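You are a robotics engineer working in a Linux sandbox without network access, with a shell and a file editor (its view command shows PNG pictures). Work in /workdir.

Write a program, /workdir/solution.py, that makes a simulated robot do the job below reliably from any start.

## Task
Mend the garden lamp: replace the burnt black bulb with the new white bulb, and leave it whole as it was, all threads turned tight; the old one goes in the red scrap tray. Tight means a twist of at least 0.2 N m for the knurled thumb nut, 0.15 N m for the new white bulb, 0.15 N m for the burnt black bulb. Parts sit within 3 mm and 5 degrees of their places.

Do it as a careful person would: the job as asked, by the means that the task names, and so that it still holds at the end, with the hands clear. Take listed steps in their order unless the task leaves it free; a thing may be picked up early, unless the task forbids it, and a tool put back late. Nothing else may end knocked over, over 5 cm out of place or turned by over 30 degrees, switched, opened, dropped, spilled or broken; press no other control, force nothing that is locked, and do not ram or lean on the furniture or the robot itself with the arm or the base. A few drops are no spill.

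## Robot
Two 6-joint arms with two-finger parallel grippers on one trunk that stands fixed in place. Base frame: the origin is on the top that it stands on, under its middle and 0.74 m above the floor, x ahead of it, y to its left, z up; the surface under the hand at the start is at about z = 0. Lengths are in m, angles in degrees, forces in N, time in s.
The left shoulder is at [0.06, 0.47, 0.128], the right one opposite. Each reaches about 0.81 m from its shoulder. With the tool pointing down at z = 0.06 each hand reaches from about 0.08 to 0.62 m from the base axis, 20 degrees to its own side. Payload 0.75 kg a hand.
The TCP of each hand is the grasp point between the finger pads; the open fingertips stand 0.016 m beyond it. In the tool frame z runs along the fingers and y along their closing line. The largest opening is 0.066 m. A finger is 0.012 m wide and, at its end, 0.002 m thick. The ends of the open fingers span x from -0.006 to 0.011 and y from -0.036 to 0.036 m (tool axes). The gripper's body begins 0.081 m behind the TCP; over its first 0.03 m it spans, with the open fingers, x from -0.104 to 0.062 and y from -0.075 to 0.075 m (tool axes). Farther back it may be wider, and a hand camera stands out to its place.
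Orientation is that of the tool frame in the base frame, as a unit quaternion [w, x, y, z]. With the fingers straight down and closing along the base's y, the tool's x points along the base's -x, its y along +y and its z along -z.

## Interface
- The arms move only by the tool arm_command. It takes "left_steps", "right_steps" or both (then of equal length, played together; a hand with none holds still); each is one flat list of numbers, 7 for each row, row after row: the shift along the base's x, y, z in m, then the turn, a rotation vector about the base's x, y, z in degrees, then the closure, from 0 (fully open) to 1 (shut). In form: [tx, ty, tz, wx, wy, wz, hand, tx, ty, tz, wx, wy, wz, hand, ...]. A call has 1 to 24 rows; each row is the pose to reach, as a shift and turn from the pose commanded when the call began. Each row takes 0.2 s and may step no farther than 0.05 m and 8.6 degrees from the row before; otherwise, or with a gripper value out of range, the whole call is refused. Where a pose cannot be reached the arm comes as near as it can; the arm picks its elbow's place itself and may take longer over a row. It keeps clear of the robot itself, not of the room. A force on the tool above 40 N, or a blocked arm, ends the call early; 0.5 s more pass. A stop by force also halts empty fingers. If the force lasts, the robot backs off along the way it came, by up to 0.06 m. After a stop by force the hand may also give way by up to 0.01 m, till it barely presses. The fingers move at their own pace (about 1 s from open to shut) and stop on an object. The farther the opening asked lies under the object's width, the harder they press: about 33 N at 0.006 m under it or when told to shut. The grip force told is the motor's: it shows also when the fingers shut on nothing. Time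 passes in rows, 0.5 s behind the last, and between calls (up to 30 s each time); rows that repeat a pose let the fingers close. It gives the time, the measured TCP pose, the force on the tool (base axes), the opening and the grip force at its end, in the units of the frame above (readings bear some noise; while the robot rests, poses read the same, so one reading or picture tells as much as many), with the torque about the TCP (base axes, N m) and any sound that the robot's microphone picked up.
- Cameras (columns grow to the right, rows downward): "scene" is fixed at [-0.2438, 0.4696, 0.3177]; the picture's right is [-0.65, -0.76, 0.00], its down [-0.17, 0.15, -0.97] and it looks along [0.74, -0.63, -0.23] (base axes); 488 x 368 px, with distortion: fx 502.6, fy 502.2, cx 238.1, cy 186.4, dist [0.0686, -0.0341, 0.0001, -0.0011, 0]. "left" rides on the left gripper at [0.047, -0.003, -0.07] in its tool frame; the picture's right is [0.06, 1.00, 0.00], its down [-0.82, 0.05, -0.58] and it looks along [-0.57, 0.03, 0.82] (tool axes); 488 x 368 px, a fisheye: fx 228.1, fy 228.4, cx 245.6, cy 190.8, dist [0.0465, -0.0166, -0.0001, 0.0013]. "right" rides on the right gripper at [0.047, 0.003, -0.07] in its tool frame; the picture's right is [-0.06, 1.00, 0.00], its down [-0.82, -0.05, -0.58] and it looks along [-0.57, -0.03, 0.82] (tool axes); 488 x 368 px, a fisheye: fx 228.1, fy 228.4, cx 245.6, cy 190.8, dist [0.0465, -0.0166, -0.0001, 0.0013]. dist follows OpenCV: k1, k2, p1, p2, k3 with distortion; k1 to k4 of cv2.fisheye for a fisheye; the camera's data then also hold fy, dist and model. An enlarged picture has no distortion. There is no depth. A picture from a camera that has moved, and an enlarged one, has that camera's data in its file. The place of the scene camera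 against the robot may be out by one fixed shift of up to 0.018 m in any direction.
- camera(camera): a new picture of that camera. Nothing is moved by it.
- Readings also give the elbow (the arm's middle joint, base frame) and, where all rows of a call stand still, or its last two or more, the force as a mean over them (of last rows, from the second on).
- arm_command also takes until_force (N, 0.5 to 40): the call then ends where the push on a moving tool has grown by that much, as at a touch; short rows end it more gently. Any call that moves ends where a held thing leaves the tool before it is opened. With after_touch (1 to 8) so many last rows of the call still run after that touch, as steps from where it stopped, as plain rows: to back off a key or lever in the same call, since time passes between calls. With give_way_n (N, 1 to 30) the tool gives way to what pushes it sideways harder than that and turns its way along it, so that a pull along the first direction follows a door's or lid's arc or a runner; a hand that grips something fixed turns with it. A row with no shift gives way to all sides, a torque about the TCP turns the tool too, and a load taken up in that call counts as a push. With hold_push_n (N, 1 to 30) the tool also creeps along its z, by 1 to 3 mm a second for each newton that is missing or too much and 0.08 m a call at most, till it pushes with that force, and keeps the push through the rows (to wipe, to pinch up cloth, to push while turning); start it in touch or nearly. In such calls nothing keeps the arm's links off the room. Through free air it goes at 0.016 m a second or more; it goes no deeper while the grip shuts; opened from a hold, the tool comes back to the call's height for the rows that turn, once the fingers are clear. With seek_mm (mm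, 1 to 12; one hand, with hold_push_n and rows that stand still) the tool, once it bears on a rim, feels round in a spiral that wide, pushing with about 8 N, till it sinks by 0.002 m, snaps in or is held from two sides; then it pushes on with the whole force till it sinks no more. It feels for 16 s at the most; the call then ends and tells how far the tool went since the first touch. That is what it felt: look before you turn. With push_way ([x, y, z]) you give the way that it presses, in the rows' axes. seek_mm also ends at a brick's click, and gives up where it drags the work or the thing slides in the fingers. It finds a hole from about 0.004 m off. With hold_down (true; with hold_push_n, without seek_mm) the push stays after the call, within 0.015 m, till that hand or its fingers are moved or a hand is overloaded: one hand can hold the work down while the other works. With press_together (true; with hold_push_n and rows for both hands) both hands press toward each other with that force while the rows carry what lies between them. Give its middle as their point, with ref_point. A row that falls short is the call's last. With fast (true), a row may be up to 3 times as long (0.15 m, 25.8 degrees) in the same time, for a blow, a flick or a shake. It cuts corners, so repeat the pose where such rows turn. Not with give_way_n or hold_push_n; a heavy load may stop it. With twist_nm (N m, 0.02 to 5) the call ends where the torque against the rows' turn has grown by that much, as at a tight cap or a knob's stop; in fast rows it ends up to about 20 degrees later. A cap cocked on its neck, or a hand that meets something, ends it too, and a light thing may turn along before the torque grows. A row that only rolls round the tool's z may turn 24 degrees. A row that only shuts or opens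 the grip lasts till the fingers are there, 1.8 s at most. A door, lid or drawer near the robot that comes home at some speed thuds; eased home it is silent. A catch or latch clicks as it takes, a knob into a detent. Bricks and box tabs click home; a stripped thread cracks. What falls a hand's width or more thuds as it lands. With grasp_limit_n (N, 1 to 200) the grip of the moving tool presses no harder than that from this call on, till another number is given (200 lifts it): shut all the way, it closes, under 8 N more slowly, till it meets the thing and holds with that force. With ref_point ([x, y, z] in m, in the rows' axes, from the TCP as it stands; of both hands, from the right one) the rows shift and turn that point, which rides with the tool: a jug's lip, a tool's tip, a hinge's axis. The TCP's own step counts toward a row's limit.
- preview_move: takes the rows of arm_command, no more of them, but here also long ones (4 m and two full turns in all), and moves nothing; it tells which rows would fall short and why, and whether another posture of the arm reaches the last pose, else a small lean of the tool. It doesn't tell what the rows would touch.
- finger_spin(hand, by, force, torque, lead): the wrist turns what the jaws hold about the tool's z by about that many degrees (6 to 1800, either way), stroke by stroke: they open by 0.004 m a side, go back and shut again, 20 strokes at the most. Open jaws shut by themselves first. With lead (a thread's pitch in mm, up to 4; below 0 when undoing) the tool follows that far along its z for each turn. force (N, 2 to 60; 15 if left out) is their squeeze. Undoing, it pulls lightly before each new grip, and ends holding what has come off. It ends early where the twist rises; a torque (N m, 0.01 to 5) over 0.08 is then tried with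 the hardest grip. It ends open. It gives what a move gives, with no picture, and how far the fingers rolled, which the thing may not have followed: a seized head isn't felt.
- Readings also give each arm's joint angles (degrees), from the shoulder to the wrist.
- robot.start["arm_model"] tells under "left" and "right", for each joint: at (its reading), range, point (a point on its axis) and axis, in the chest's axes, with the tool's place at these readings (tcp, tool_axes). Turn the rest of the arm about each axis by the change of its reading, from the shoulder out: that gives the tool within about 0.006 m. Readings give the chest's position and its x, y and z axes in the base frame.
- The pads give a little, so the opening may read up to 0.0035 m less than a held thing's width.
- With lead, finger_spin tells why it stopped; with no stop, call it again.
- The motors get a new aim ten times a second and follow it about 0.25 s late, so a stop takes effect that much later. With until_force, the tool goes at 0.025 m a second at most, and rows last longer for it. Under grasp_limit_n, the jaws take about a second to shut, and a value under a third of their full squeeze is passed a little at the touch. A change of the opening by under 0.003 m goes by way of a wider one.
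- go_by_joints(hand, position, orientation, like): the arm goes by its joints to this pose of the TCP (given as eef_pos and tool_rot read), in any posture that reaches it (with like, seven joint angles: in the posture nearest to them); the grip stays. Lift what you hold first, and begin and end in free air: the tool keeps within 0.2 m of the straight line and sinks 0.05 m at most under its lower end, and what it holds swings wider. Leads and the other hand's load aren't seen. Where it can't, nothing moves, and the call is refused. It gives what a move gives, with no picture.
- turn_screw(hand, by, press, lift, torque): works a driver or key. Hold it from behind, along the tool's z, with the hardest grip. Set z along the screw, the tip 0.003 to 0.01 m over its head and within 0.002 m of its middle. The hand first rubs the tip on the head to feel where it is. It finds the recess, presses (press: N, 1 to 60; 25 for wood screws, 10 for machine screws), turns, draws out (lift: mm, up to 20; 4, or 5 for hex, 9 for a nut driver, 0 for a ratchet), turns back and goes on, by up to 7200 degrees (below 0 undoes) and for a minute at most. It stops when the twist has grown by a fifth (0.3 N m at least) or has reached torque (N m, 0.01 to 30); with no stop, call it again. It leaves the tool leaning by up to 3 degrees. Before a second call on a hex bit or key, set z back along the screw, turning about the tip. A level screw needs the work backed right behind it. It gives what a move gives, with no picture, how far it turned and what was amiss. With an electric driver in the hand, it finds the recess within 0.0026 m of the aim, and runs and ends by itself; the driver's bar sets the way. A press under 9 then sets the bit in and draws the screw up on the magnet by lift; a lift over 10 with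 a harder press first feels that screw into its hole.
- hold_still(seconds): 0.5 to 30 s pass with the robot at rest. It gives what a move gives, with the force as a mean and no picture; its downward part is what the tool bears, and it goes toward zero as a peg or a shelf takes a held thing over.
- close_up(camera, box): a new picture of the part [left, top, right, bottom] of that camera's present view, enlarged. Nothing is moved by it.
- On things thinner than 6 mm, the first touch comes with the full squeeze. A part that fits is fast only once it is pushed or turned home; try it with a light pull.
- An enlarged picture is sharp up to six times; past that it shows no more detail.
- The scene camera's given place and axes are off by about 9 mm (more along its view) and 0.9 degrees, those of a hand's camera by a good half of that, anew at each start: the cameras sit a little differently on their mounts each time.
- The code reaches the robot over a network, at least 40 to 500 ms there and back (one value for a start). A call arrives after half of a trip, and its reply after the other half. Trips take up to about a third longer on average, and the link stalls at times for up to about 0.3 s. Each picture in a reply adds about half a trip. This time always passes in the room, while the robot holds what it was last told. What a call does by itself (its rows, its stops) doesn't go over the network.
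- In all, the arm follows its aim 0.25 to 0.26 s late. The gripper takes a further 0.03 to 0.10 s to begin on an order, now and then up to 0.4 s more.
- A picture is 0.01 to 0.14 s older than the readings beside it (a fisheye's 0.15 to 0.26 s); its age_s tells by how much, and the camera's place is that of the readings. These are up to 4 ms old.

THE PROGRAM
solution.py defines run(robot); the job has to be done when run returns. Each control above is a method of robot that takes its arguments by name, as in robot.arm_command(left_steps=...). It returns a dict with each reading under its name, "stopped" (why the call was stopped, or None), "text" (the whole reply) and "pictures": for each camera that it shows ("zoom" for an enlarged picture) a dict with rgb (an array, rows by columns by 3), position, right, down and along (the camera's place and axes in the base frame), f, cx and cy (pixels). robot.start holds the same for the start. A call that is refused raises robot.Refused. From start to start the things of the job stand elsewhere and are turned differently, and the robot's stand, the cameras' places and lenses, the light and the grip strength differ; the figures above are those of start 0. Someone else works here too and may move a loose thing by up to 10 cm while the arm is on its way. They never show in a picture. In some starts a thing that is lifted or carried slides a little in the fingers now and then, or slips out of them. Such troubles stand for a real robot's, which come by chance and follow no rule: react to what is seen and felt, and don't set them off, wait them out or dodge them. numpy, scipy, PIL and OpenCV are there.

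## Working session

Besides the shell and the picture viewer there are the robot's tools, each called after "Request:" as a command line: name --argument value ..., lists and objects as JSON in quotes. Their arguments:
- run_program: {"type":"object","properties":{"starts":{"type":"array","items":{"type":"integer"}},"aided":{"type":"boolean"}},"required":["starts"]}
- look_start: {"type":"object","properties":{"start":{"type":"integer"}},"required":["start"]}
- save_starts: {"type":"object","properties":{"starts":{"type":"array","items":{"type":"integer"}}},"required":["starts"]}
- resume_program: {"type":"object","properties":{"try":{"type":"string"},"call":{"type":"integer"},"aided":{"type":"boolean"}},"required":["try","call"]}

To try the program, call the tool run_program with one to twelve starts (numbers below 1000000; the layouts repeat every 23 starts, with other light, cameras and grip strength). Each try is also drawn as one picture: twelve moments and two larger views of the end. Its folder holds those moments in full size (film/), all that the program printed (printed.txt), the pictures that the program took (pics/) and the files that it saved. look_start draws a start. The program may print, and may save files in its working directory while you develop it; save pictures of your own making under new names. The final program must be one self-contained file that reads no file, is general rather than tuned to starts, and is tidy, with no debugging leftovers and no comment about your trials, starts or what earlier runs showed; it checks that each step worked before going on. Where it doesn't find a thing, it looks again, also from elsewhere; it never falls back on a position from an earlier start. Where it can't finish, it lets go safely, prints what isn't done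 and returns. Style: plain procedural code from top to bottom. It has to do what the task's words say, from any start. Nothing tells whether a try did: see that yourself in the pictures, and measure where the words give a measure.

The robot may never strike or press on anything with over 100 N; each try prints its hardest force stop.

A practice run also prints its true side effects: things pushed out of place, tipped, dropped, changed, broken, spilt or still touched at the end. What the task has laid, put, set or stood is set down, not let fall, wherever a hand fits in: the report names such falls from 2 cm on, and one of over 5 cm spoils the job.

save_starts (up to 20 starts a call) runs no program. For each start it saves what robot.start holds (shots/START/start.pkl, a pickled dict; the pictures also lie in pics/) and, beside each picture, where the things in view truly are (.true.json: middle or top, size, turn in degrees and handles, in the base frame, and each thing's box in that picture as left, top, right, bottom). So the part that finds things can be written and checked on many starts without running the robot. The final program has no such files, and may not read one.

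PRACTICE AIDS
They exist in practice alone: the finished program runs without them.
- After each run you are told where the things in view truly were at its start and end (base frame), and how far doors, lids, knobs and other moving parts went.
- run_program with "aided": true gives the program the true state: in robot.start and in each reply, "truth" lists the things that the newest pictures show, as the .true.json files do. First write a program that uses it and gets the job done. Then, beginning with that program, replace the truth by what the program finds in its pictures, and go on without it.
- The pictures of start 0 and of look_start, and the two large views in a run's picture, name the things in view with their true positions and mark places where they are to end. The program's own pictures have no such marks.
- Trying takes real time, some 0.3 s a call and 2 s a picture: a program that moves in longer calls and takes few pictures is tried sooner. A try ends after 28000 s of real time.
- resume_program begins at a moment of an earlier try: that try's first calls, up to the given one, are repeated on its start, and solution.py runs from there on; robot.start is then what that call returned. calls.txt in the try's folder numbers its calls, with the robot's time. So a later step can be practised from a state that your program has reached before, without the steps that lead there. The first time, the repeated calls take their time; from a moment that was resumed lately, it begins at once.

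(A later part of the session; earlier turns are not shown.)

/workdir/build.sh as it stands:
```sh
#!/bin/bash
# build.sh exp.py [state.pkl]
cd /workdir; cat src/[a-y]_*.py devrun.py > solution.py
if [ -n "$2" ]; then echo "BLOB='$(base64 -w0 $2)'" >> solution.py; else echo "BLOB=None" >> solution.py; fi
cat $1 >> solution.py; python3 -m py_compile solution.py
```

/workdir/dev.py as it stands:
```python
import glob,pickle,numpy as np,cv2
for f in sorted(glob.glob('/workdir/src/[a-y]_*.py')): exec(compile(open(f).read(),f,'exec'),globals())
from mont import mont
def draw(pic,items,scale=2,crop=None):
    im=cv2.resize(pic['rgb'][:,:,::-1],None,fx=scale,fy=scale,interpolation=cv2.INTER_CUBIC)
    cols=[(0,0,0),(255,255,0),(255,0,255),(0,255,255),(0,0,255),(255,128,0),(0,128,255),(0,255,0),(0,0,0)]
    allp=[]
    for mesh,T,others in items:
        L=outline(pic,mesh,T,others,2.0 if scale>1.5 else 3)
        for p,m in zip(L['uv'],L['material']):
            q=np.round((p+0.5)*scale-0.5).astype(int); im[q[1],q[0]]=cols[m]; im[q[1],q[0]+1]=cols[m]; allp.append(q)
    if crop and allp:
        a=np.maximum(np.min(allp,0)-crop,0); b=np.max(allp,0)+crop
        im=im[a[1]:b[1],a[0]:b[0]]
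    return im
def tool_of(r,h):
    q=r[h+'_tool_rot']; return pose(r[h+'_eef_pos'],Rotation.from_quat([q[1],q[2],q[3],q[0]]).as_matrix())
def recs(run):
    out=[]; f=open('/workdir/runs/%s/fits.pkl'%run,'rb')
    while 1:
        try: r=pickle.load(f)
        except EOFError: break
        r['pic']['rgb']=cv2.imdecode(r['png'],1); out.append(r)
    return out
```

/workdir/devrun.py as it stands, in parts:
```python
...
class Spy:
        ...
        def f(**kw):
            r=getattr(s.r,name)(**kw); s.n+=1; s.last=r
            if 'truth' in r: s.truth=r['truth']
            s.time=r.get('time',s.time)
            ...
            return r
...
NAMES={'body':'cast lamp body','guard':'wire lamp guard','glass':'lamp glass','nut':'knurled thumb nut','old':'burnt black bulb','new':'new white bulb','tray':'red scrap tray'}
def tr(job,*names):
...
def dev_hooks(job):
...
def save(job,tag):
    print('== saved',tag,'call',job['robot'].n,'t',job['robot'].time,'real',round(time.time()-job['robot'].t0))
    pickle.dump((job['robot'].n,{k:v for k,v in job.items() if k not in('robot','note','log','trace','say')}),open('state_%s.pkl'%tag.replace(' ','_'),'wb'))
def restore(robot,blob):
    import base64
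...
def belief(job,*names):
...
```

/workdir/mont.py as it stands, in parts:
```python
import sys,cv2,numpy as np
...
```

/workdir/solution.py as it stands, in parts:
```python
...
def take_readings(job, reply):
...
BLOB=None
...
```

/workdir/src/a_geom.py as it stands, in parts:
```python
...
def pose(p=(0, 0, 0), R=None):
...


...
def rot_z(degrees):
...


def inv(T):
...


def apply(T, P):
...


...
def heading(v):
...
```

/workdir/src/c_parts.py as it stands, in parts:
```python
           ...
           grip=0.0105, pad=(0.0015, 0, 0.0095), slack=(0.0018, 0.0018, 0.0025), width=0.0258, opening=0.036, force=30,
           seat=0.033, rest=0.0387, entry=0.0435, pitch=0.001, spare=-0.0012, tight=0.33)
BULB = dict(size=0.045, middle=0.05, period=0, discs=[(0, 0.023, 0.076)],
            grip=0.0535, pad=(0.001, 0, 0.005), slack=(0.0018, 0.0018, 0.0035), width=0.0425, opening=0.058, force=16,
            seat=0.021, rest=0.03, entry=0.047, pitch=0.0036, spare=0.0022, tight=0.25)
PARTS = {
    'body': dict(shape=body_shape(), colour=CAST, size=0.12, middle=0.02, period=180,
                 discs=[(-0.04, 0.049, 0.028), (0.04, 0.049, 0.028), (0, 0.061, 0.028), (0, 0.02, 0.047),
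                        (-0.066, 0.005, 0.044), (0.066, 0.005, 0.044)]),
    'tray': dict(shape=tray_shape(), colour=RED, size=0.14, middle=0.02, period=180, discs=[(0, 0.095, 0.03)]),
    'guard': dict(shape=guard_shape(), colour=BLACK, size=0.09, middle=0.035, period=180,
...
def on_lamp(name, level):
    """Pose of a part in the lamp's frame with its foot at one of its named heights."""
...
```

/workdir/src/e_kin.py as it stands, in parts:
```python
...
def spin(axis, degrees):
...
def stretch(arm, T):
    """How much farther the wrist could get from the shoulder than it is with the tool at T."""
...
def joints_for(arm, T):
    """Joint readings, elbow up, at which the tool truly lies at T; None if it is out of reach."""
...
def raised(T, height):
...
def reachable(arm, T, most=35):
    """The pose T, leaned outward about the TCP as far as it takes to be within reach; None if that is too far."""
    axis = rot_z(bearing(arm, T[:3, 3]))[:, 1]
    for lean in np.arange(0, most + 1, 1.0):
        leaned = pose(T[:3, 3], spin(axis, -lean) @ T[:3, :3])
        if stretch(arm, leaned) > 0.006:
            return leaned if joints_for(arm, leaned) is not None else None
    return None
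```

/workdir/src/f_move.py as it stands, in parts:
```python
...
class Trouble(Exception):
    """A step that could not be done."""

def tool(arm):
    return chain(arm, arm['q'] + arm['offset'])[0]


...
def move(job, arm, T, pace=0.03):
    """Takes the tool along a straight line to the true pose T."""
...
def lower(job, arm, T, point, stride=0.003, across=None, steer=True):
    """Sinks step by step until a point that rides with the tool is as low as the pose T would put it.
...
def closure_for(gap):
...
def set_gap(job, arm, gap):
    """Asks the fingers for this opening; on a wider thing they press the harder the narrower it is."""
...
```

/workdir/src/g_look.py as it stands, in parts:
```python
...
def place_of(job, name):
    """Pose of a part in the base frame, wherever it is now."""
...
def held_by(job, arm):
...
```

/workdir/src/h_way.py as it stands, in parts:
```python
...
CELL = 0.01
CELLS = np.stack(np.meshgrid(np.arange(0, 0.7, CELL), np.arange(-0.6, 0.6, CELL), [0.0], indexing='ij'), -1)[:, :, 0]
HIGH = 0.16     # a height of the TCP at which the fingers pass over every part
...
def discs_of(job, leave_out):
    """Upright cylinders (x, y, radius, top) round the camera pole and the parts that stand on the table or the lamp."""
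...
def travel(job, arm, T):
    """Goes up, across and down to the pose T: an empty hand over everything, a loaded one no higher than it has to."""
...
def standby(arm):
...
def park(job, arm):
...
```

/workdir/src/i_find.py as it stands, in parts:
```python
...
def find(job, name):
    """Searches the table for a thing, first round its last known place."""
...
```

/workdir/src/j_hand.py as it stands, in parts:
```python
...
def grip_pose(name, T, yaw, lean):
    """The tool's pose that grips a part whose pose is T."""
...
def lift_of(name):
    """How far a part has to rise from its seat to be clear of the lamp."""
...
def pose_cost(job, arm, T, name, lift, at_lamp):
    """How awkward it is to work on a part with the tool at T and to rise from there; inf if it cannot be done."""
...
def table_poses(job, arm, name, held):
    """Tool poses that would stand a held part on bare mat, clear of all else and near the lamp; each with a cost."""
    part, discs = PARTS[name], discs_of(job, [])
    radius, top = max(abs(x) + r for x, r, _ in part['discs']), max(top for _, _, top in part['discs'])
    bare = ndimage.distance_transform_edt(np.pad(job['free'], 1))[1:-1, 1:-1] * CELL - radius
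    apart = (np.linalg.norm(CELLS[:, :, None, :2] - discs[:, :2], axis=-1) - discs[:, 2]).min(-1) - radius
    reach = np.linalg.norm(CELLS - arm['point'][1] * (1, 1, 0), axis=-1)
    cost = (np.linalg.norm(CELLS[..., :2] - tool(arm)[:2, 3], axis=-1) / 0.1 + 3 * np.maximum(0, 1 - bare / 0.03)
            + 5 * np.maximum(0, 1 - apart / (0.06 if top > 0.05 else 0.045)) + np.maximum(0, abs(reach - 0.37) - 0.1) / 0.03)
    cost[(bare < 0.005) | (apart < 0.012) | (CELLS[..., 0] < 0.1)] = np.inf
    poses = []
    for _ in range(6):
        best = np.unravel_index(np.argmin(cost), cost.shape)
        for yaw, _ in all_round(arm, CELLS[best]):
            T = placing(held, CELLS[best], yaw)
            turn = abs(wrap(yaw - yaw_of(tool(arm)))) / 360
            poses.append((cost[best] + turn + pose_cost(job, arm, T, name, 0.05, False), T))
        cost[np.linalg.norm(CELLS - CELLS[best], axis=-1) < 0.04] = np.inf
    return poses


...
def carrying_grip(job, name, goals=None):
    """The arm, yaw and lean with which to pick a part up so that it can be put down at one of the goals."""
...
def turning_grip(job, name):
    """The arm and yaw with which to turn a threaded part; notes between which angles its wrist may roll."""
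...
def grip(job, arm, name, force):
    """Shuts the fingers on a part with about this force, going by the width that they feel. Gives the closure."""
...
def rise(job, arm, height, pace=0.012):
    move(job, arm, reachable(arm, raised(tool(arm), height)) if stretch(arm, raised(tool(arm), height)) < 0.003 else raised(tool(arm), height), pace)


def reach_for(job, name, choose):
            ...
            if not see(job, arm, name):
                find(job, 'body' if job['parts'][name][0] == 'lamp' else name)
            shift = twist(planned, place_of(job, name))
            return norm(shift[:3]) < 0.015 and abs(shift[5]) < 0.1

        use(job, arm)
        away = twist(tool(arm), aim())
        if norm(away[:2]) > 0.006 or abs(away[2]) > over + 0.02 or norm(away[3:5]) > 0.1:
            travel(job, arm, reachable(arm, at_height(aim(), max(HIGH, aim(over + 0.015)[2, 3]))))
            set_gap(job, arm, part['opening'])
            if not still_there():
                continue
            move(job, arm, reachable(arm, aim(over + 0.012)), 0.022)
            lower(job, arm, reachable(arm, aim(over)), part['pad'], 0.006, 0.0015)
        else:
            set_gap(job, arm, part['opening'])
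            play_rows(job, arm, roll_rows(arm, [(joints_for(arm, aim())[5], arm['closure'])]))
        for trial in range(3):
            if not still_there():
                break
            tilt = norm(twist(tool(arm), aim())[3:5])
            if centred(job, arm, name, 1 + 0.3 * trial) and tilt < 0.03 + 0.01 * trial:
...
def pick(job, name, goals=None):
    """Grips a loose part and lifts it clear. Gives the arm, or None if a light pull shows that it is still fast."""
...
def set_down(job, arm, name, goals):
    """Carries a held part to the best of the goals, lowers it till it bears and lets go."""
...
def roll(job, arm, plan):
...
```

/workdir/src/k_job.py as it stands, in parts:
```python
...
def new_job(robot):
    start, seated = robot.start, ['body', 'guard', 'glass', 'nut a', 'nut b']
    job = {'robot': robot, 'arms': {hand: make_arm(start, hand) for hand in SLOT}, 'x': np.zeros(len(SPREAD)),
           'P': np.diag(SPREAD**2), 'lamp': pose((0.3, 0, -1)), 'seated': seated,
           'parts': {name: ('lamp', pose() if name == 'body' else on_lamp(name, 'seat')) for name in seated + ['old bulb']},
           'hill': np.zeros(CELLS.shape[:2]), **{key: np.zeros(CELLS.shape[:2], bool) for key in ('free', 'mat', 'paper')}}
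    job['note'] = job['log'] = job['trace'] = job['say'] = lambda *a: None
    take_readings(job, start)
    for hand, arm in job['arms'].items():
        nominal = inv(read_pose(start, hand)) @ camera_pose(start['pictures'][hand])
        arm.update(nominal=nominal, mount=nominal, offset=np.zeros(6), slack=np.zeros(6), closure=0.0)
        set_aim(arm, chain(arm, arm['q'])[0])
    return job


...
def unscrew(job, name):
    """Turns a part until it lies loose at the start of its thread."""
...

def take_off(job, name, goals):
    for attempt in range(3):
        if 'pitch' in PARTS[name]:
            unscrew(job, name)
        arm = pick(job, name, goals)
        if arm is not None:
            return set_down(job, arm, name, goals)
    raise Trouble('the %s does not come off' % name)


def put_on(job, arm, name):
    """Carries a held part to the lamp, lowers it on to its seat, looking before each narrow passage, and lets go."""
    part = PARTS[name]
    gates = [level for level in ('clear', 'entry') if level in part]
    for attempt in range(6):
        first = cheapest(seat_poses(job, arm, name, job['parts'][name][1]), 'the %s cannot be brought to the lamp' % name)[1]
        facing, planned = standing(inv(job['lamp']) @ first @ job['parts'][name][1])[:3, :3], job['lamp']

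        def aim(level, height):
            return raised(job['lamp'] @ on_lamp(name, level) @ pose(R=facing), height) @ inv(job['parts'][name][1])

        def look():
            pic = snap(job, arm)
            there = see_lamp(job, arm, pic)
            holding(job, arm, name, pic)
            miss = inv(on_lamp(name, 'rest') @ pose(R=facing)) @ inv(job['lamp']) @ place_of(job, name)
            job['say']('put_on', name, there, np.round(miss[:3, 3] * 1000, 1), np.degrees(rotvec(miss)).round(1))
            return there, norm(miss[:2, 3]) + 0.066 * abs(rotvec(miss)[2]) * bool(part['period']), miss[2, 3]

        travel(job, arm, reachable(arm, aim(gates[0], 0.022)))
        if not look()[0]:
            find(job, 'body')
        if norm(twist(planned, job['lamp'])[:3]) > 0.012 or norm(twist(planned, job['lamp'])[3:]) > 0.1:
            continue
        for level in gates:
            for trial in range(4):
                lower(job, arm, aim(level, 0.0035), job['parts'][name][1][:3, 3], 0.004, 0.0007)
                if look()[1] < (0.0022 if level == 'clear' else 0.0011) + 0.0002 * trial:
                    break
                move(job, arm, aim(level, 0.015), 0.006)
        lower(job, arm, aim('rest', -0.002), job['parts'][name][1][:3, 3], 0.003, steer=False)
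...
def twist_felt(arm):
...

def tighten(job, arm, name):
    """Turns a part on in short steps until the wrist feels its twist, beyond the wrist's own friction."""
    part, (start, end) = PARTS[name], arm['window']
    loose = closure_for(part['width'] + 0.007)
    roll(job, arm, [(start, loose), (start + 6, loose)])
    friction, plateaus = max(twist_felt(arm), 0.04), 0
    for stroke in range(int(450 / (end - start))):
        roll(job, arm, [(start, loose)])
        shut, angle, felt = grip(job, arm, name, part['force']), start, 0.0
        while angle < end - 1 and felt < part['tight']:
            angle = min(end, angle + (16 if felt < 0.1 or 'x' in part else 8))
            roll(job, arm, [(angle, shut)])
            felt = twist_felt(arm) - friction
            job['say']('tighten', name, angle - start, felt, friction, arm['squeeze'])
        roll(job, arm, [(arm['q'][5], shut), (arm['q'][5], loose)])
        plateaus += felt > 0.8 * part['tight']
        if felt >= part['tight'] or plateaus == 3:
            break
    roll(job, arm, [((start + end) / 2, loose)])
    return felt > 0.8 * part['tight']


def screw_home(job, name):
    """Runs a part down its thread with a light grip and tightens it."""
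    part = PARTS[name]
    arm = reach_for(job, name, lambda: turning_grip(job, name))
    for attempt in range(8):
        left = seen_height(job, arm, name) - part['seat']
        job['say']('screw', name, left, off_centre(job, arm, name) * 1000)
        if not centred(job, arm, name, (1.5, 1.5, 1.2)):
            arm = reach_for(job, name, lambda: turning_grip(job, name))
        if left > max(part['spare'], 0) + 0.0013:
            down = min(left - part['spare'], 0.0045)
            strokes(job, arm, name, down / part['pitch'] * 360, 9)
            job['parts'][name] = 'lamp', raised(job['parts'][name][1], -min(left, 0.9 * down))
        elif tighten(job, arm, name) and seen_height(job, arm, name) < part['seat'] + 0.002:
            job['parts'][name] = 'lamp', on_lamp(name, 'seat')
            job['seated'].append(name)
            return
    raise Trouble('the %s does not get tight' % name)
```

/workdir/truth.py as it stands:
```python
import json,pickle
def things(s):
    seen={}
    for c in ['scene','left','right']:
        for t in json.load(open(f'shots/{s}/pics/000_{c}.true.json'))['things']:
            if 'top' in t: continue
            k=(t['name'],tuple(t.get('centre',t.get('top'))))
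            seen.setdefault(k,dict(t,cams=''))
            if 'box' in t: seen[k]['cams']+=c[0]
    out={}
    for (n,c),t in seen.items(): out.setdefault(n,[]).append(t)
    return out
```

```bash
cd /workdir && cat > t15.py <<'E'
from dev import *
from truth import things
import time,sys
np.set_printoptions(suppress=True,precision=1,linewidth=160)
class Rb: pass
def setup(s):
    r=Rb(); r.start=pickle.load(open(f'shots/{s}/start.pkl','rb')); t=things(s); job=new_job(r)
    g=t['wire lamp guard'][0]; job['lamp']=pose((*g['centre'][:2],0),rot_z(g['yaw']))
    for n,k in (('new bulb','new white bulb'),('tray','red scrap tray')):
        c=t[k][0] if k in t else dict(centre=[.32,-.32],yaw=-90)
        job['parts'][n]='table',pose((*c['centre'][:2],0),rot_z(c['yaw']))
    job['free'][:]=(CELLS[...,0]>0.08)&(CELLS[...,0]<0.55)&(abs(CELLS[...,1])<0.4)
    for k in ('bulb block','leaflet'):
        if k in t:
            c=t[k][0]; L=apply(inv(pose(c['centre'],rot_z(c['yaw']))),CELLS)
            m=(abs(L[...,0])<c['size'][0]/2)&(abs(L[...,1])<c['size'][1]/2); job['free']&=~m
            if k=='leaflet':
                behind=np.cumsum(np.cumsum(m,axis=0)>0,axis=0)*CELL; job['hill']=ndimage.maximum_filter(np.minimum(1.55*behind,0.27),3)
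    for a in job['arms'].values(): a['q']=joints_for(a,standby(a))
    return job
if __name__=='__main__':
  for s in range(23):
    job=setup(s); out=[]; t0=time.time()
    def tryit(tag,f):
        try: a,y,l=f(); out.append('%s:%s%d%s'%(tag,a['hand'][0],l,'w%d'%(a['window'][1]-a['window'][0]) if tag[0]=='t' else ''))
        except Trouble as e: out.append('%s:FAIL'%tag)
    for n in ('nut a','nut b'): tryit('t'+n[-1],lambda: turning_grip(job,n)); tryit('c'+n[-1],lambda: carrying_grip(job,n,table_poses))
    del job['parts']['nut a'],job['parts']['nut b']
    tryit('guard',lambda: carrying_grip(job,'guard',table_poses)); del job['parts']['guard']
    tryit('glass',lambda: carrying_grip(job,'glass',table_poses)); del job['parts']['glass']
    tryit('tb',lambda: turning_grip(job,'old bulb')); tryit('old',lambda: carrying_grip(job,'old bulb',tray_poses)); del job['parts']['old bulb']
    tryit('new',lambda: carrying_grip(job,'new bulb',seat_poses))
    print(s,' '.join(out),job['lamp'][:2,3]*1000,place_of(job,'new bulb')[:2,3]*1000,round(time.time()-t0,1))
E
python3 t15.py
```

```text
0 ta:r0w47 ca:r0 tb:r0w27 cb:r0 guard:r0 glass:r0 tb:r0w94 old:r0 new:r0 [ 365. -108.] [157.  60.] 6.2
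1 ta:r0w47 ca:l0 tb:l0w47 cb:l0 guard:l0 glass:l0 tb:l0w94 old:r0 new:r0 [232. -12.] [405.  -7.] 7.4
2 ta:r0w47 ca:r0 tb:l0w47 cb:l0 guard:l18 glass:r0 tb:r0w94 old:r0 new:r0 [228. -82.] [362. -50.] 6.1
3 ta:r0w47 ca:r0 tb:r0w47 cb:r0 guard:l27 glass:r0 tb:r0w94 old:r0 new:r0 [261. -99.] [251.  77.] 5.8
4 ta:r0w47 ca:r0 tb:l0w47 cb:l0 guard:r0 glass:r0 tb:r0w94 old:r0 new:l18 [308. -96.] [487.  94.] 5.9
5 ta:r0w47 ca:r0 tb:l0w47 cb:l0 guard:l9 glass:l0 tb:r0w94 old:r0 new:l0 [307.  -5.] [258. 205.] 8.2
6 ta:r0w47 ca:r0 tb:r0w47 cb:l9 guard:r0 glass:r0 tb:r0w94 old:r0 new:l27 [ 311. -131.] [458. 140.] 6.1
7 ta:r0w47 ca:r0 tb:r0w47 cb:r0 guard:r0 glass:r0 tb:r0w94 old:r0 new:r0 [ 364. -106.] [240.  20.] 5.9
8 ta:r0w47 ca:r0 tb:r0w25 cb:l9 guard:r0 glass:r0 tb:r0w94 old:r0 new:l18 [325. -97.] [410.  97.] 6.0
9 ta:r0w47 ca:r0 tb:l0w47 cb:l0 guard:r0 glass:r0 tb:r0w94 old:r0 new:r0 [ 300. -106.] [162.  -5.] 6.4
10 ta:r0w47 ca:r0 tb:l0w47 cb:l0 guard:r0 glass:r0 tb:r0w94 old:r0 new:r18 [321. -83.] [256. 126.] 6.0
11 ta:r0w47 ca:r0 tb:l0w47 cb:l0 guard:r0 glass:r0 tb:r0w94 old:r0 new:l9 [346. -34.] [248. 129.] 6.7
12 ta:r0w47 ca:r0 tb:r0w32 cb:r0 guard:l27 glass:r0 tb:r0w94 old:r0 new:l18 [315. -78.] [408.  90.] 6.4
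13 ta:r0w47 ca:r0 tb:r0w47 cb:l9 guard:r0 glass:r0 tb:r0w94 old:r0 new:r0 [ 349. -119.] [202. -46.] 6.3
14 ta:r0w47 ca:r0 tb:l0w47 cb:l0 guard:l18 glass:r0 tb:r0w94 old:r0 new:r0 [271. -81.] [410. -27.] 6.1
15 ta:r0w47 ca:r0 tb:l0w47 cb:l0 guard:r0 glass:r0 tb:r0w94 old:r0 new:l9 [216. -88.] [344. 100.] 7.4
16 ta:r0w47 ca:r0 tb:r0w47 cb:r0 guard:r0 glass:r0 tb:r0w94 old:r0 new:r0 [360. -88.] [175.  69.] 5.4
17 ta:r0w47 ca:r0 tb:l0w47 cb:l0 guard:r0 glass:r0 tb:r0w94 old:l0 new:l0 [155. -61.] [402.  91.] 5.7
18 ta:r0w47 ca:l0 tb:l0w47 cb:l0 guard:l0 glass:l0 tb:r0w94 old:r0 new:r0 [186.  67.] [329. -82.] 6.3
19 ta:r0w47 ca:l0 tb:l0w47 cb:l0 guard:l18 glass:l9 tb:l0w94 old:r0 new:l0 [372.   5.] [409. 209.] 4.1
20 ta:r0w47 ca:r0 tb:l0w47 cb:l0 guard:l9 glass:l0 tb:r0w94 old:r0 new:l0 [230. -40.] [432.  29.] 7.6
21 ta:r0w47 ca:r0 tb:l0w47 cb:l0 guard:r0 glass:r0 tb:r0w94 old:r0 new:l9 [309. -72.] [451.  82.] 6.3
22 ta:r0w47 ca:r0 tb:l0w47 cb:l0 guard:l18 glass:r0 tb:r0w94 old:r0 new:l0 [314. -27.] [496. 167.] 6.4
```

```bash
cd /workdir && cat > ed.py <<'E'
def sub(f,a,b,c=1):
    s=open('/workdir/src/'+f).read(); assert s.count(a)>=1,(f,a); open('/workdir/src/'+f,'w').write(s.replace(a,b) if c==0 else s.replace(a,b,c))
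E
python3 - <<'E'
from ed import sub
sub('j_hand.py',"CELLS[..., :2] - tool(arm)[:2, 3]","CELLS[..., :2] - place_of(job, name)[:2, 3]")
sub('c_parts.py',"spare=-0.0012, tight=0.33)","spare=-0.0012, tight=0.37, step=16)")
sub('c_parts.py',"spare=0.0022, tight=0.25)","spare=0.0022, tight=0.29, step=9)")
s=open('src/k_job.py').read()
a=s.index('def tighten'); b=s.index('def screw_home')
s=s[:a]+'''def tighten(job, arm, name):
    """Turns a part on in short steps until the wrist has felt its twist clearly, or often. Tells whether it has."""
    part, (start, end) = PARTS[name], arm['window']
    loose = closure_for(part['width'] + 0.007)
    roll(job, arm, [(start, loose), (start + 6, loose)])
    friction, sure = max(twist_felt(arm) - 0.08, 0), 0.0
    for stroke in range(int(600 / (end - start))):
        roll(job, arm, [(start, loose)])
        shut, angle = grip(job, arm, name, 1.2 * part['force']), start
        while angle < end - 1 and sure < 1:
            angle = min(end, angle + part['step'])
            roll(job, arm, [(angle, shut)])
            felt = (twist_felt(arm) - friction) / part['tight']
            sure += 1 if felt > 1.3 else 0.26 if felt > 1 else 0.09 if felt > 0.8 else 0
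            job['say']('tighten', name, angle - start, felt * part['tight'], friction, arm['squeeze'])
        roll(job, arm, [(arm['q'][5], shut), (arm['q'][5], loose)])
        if sure >= 1:
            break
    roll(job, arm, [((start + end) / 2, loose)])
    return sure >= 1


'''+s[b:]
a=s.index('def take_off'); b=s.index('def put_on')
s=s[:a]+s[b:]
s+='''

def take_off(job, name, goals):
    """Takes a part off the lamp and sets it down at one of the goals."""
    for attempt in range(3):
        if job['parts'][name][0] == 'lamp' and 'pitch' in PARTS[name]:
            unscrew(job, name)
        if job['parts'][name][0] == 'table' and goals is table_poses:
            return find(job, name)
        arm = job['arms'].get(job['parts'][name][0]) or pick(job, name, goals)
        if arm is not None:
            return set_down(job, arm, name, goals)
    raise Trouble('the %s does not come off' % name)


def scrap(job, name):
    take_off(job, name, tray_poses)
    del job['parts'][name]


def put_back(job, name):
    """Puts a part in its place on the lamp and makes it fast."""
    if job['parts'][name][0] != 'lamp':
        put_on(job, job['arms'].get(job['parts'][name][0]) or pick(job, name, seat_poses), name)
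    if 'pitch' in PARTS[name]:
        return screw_home(job, name)
    job['parts'][name] = 'lamp', on_lamp(name, 'seat')
    job['seated'].append(name)


def back_off(job):
    """Lifts any hand that is down among the parts."""
    for arm in job['arms'].values():
        if not held_by(job, arm) and arm['squeeze'] > 2:
            set_gap(job, arm, arm['gap'] + 0.01)
        if tool(arm)[2, 3] < HIGH - 0.01:
            rise(job, arm, 0.03 if held_by(job, arm) else HIGH - tool(arm)[2, 3])


def retire(job):
    for arm in job['arms'].values():
        park(job, arm)


def run(robot):
    job = new_job(robot)
    steps = [('find the lamp, the new bulb and the tray', survey),
             *[('take the %s off' % name, take_off, name, table_poses) for name in ('nut a', 'nut b', 'guard', 'glass')],
             ('put the old bulb in the tray', scrap, 'old bulb'),
             *[('put the %s on' % name, put_back, name) for name in ('new bulb', 'glass', 'guard', 'nut a', 'nut b')],
             ('take the hands away', retire)]
    for index, (what, step, *arguments) in enumerate(steps):
        for attempt in range(4):
            try:
                if attempt:
                    back_off(job)
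                step(job, *arguments)
                job['done'](what)
                break
            except (Trouble, robot.Refused) as trouble:
                print('Trouble while trying to %s: %s' % (what, trouble))
        else:
            print('Not done:', '; '.join(step[0] for step in steps[index:]))
            return
    print('The lamp is mended.')
'''
s=s.replace("job['note'] = job['log'] = job['trace'] = job['say'] =","job['note'] = job['log'] = job['trace'] = job['say'] = job['done'] =")
open('src/k_job.py','w').write(s)
E
python3 t15.py | cut -c1-100
```

```text
0 ta:r0w47 ca:r0 tb:r0w27 cb:r0 guard:r0 glass:r0 tb:r0w94 old:r0 new:r0 [ 365. -108.] [157.  60.] 4
1 ta:r0w47 ca:r0 tb:l0w47 cb:l0 guard:l0 glass:r0 tb:l0w94 old:r0 new:r0 [232. -12.] [405.  -7.] 7.0
2 ta:r0w47 ca:r0 tb:l0w47 cb:l0 guard:l18 glass:r0 tb:r0w94 old:r0 new:r0 [228. -82.] [362. -50.] 5.
3 ta:r0w47 ca:r0 tb:r0w47 cb:r0 guard:r0 glass:r0 tb:r0w94 old:r0 new:r0 [261. -99.] [251.  77.] 5.6
4 ta:r0w47 ca:r0 tb:l0w47 cb:l0 guard:r0 glass:r0 tb:r0w94 old:r0 new:l18 [308. -96.] [487.  94.] 4.
5 ta:r0w47 ca:r0 tb:l0w47 cb:l0 guard:r0 glass:r0 tb:r0w94 old:r0 new:l0 [307.  -5.] [258. 205.] 6.8
6 ta:r0w47 ca:r0 tb:r0w47 cb:r0 guard:r0 glass:r0 tb:r0w94 old:r0 new:l27 [ 311. -131.] [458. 140.] 
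7 ta:r0w47 ca:r0 tb:r0w47 cb:r0 guard:r0 glass:r0 tb:r0w94 old:r0 new:r0 [ 364. -106.] [240.  20.] 4
8 ta:r0w47 ca:r0 tb:r0w25 cb:r0 guard:r0 glass:r0 tb:r0w94 old:r0 new:l18 [325. -97.] [410.  97.] 4.
9 ta:r0w47 ca:r0 tb:l0w47 cb:l0 guard:r0 glass:r0 tb:r0w94 old:r0 new:r0 [ 300. -106.] [162.  -5.] 4
10 ta:r0w47 ca:r0 tb:l0w47 cb:l0 guard:r0 glass:r0 tb:r0w94 old:r0 new:r18 [321. -83.] [256. 126.] 4
11 ta:r0w47 ca:r0 tb:l0w47 cb:l0 guard:r0 glass:r0 tb:r0w94 old:r0 new:l9 [346. -34.] [248. 129.] 4.
12 ta:r0w47 ca:r0 tb:r0w32 cb:r0 guard:r0 glass:r0 tb:r0w94 old:r0 new:l18 [315. -78.] [408.  90.] 4
13 ta:r0w47 ca:r0 tb:r0w47 cb:r0 guard:r0 glass:r0 tb:r0w94 old:r0 new:r0 [ 349. -119.] [202. -46.] 
14 ta:r0w47 ca:r0 tb:l0w47 cb:l0 guard:r0 glass:r0 tb:r0w94 old:r0 new:r0 [271. -81.] [410. -27.] 3.
15 ta:r0w47 ca:r0 tb:l0w47 cb:l0 guard:r0 glass:r0 tb:r0w94 old:r0 new:l9 [216. -88.] [344. 100.] 4.
16 ta:r0w47 ca:r0 tb:r0w47 cb:r0 guard:r0 glass:r0 tb:r0w94 old:r0 new:r0 [360. -88.] [175.  69.] 3.
17 ta:r0w47 ca:r0 tb:l0w47 cb:l0 guard:r0 glass:r0 tb:r0w94 old:l0 new:l0 [155. -61.] [402.  91.] 5.
18 ta:r0w47 ca:r0 tb:l0w47 cb:l0 guard:l0 glass:l0 tb:r0w94 old:r0 new:r0 [186.  67.] [329. -82.] 5.
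19 ta:r0w47 ca:r0 tb:l0w47 cb:l0 guard:l18 glass:l9 tb:l0w94 old:r0 new:l0 [372.   5.] [409. 209.] 3
20 ta:r0w47 ca:r0 tb:l0w47 cb:l0 guard:r0 glass:r0 tb:r0w94 old:r0 new:l0 [230. -40.] [432.  29.] 6.
21 ta:r0w47 ca:r0 tb:l0w47 cb:l0 guard:r0 glass:r0 tb:r0w94 old:r0 new:l9 [309. -72.] [451.  82.] 4.
22 ta:r0w47 ca:r0 tb:l0w47 cb:r0 guard:r0 glass:r0 tb:r0w94 old:r0 new:l0 [314. -27.] [496. 167.] 4.
```

```bash
cd /workdir && python3 - <<'E'
from ed import sub
sub('k_job.py','''def run(robot):
    job = new_job(robot)
    steps = [('find the lamp, the new bulb and the tray', survey),
             *[('take the %s off' % name, take_off, name, table_poses) for name in ('nut a', 'nut b', 'guard', 'glass')],
             ('put the old bulb in the tray', scrap, 'old bulb'),
             *[('put the %s on' % name, put_back, name) for name in ('new bulb', 'glass', 'guard', 'nut a', 'nut b')],
             ('take the hands away', retire)]
    for index, (what, step, *arguments) in enumerate(steps):''','''STEPS = [('find the lamp, the new bulb and the tray', survey),
         *[('take the %s off' % name, take_off, name, table_poses) for name in ('nut a', 'nut b', 'guard', 'glass')],
         ('put the old bulb in the tray', scrap, 'old bulb'),
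         *[('put the %s on' % name, put_back, name) for name in ('new bulb', 'glass', 'guard', 'nut a', 'nut b')],
         ('take the hands away', retire)]


def run(robot):
    job = new_job(robot)
    for index, (what, step, *arguments) in enumerate(STEPS):''')
sub('k_job.py',"for step in steps[index:]","for step in STEPS[index:]")
sub('f_move.py','''def tool(arm):''','''def leaned(arm, T):
    """The pose T, leaned into the arm's reach if need be."""
    T = T if stretch(arm, T) > 0.003 else reachable(arm, T)
    if T is None:
        raise Trouble('a pose is out of the reach of the %s arm' % arm['hand'])
    return T


def tool(arm):''')
sub('j_hand.py',"move(job, arm, reachable(arm, raised(tool(arm), height)) if stretch(arm, raised(tool(arm), height)) < 0.003 else raised(tool(arm), height), pace)","move(job, arm, leaned(arm, raised(tool(arm), height)), pace)")
sub('j_hand.py',"travel(job, arm, reachable(arm, at_height","travel(job, arm, leaned(arm, at_height")
sub('j_hand.py',"move(job, arm, reachable(arm, aim","move(job, arm, leaned(arm, aim")
sub('j_hand.py',"lower(job, arm, reachable(arm, aim","lower(job, arm, leaned(arm, aim")
sub('k_job.py',"travel(job, arm, reachable(arm, aim","travel(job, arm, leaned(arm, aim")
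sub('e_kin.py','''        leaned = pose(T[:3, 3], spin(axis, -lean) @ T[:3, :3])
        if stretch(arm, leaned) > 0.006:
            return leaned if joints_for(arm, leaned) is not None else None''','''        L = pose(T[:3, 3], spin(axis, -lean) @ T[:3, :3])
        if stretch(arm, L) > 0.006:
            return L if joints_for(arm, L) is not None else None''')
E
cat > t16.py <<'E'
from t15 import *
job=setup(2); del job['parts']['nut a'],job['parts']['nut b']
T=place_of(job,'guard'); arm=job['arms']['right']
for a in (0,90,180,270):
    G=grip_pose('guard',T,heading(T[:3,0])+a,0)
    print(a,pose_cost(job,arm,G,'guard',lift_of('guard'),True),joints_for(arm,G),[round(c,1) for c,_ in table_poses(job,arm,'guard',inv(G)@T)][::5])
print(discs_of(job,[]))
E
python3 t16.py
```

```text
0 0.7823318687988655 [ 66.4  14.   91.1   0.   74.8 150.4] [np.float64(inf), np.float64(inf), np.float64(inf), np.float64(inf), np.float64(inf), np.float64(inf), np.float64(inf), np.float64(inf), np.float64(inf), np.float64(inf), np.float64(inf), np.float64(inf), np.float64(inf), np.float64(inf)]
90 0.12541634074513636 [66.3 14.8 90.   0.  75.3 60.2] [np.float64(inf), np.float64(inf), np.float64(inf), np.float64(inf), np.float64(inf), np.float64(inf), np.float64(inf), np.float64(inf), np.float64(inf), np.float64(inf), np.float64(inf), np.float64(inf), np.float64(inf), np.float64(inf)]
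180 0.029535376175749282 [ 66.8  15.   89.6  -0.   75.4 -29.2] [np.float64(inf), np.float64(inf), np.float64(inf), np.float64(inf), np.float64(inf), np.float64(inf), np.float64(inf), np.float64(inf), np.float64(inf), np.float64(inf), np.float64(inf), np.float64(inf), np.float64(inf), np.float64(inf)]
270 0.490412921813093 [  67.    14.3   90.8   -0.    75.  -119.1] [np.float64(inf), np.float64(inf), np.float64(inf), np.float64(inf), np.float64(inf), np.float64(inf), np.float64(inf), np.float64(inf), np.float64(inf), np.float64(inf), np.float64(inf), np.float64(inf), np.float64(inf), np.float64(inf)]
[[ 0.   0.   0.   2. ]
 [ 0.   0.   0.1  0.1]
 [ 0.2 -0.   0.   0. ]
 [ 0.2 -0.1  0.   0. ]
 [ 0.2 -0.1  0.1  0. ]
 [ 0.2 -0.1  0.   0. ]
 [ 0.2 -0.   0.   0. ]
 [ 0.2 -0.1  0.   0. ]
 [ 0.2 -0.1  0.   0.1]
 [ 0.2 -0.1  0.   0.1]
 [ 0.2 -0.   0.   0. ]
 [ 0.2 -0.1  0.   0. ]
 [ 0.2 -0.1  0.   0.1]
 [ 0.2 -0.1  0.   0.1]
 [ 0.4 -0.1  0.   0.1]
 [ 0.3 -0.3  0.1  0. ]]
```

```bash
cd /workdir && cat > full.py <<'E'

import sys, traceback, builtins
LOG=open('log.txt','w',buffering=1); _print=builtins.print
def print(*a,**k):
    _print(*a,file=LOG)
    if a and str(a[0]).startswith(('Trouble','Not done','The lamp','CRASH')): _print(*a,'#%d'%JOB[0]['robot'].n)
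_run,_new,JOB=run,new_job,[]
def new_job(robot):
    global STEPS
    if BLOB:
        job=restore(robot.r,BLOB); take_readings(job,robot.start); STEPS=STEPS[job.get('ndone',0):]
    else: job=_new(robot); dev_hooks(job)
    job['verbose']=1; JOB.append(job)
    def done(what):
        job['ndone']=job.get('ndone',0)+1
        print('DONE',what,belief(job),'|',tr(job,*NAMES)); save(job,'s%02d'%job['ndone'])
    job['done']=done
    return job
_back=back_off
def back_off(job):
    save(job,'t%d'%job['robot'].n); print('BACK',belief(job),'|',tr(job,*NAMES)); _back(job)
def run(robot):
    t0=time.time()
    try: _run(Spy(robot))
    except Exception: print('CRASH',traceback.format_exc()[-700:]); save(JOB[0],'crash')
    _print('steps',JOB[0].get('ndone'),'calls',JOB[0]['robot'].n,'sim',JOB[0]['robot'].time,'real',round(time.time()-t0))
E
sed -i "s/'note','log','trace','say')}/'note','log','trace','say','done')}/" devrun.py
./build.sh full.py && python3 -c "
import pyflakes" 2>&1; python3 -m pyflakes solution.py 2>&1 | head
```

```text
Traceback (most recent call last):
  File "<string>", line 2, in <module>
    import pyflakes
ModuleNotFoundError: No module named 'pyflakes'
python3.13: No module named pyflakes
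```

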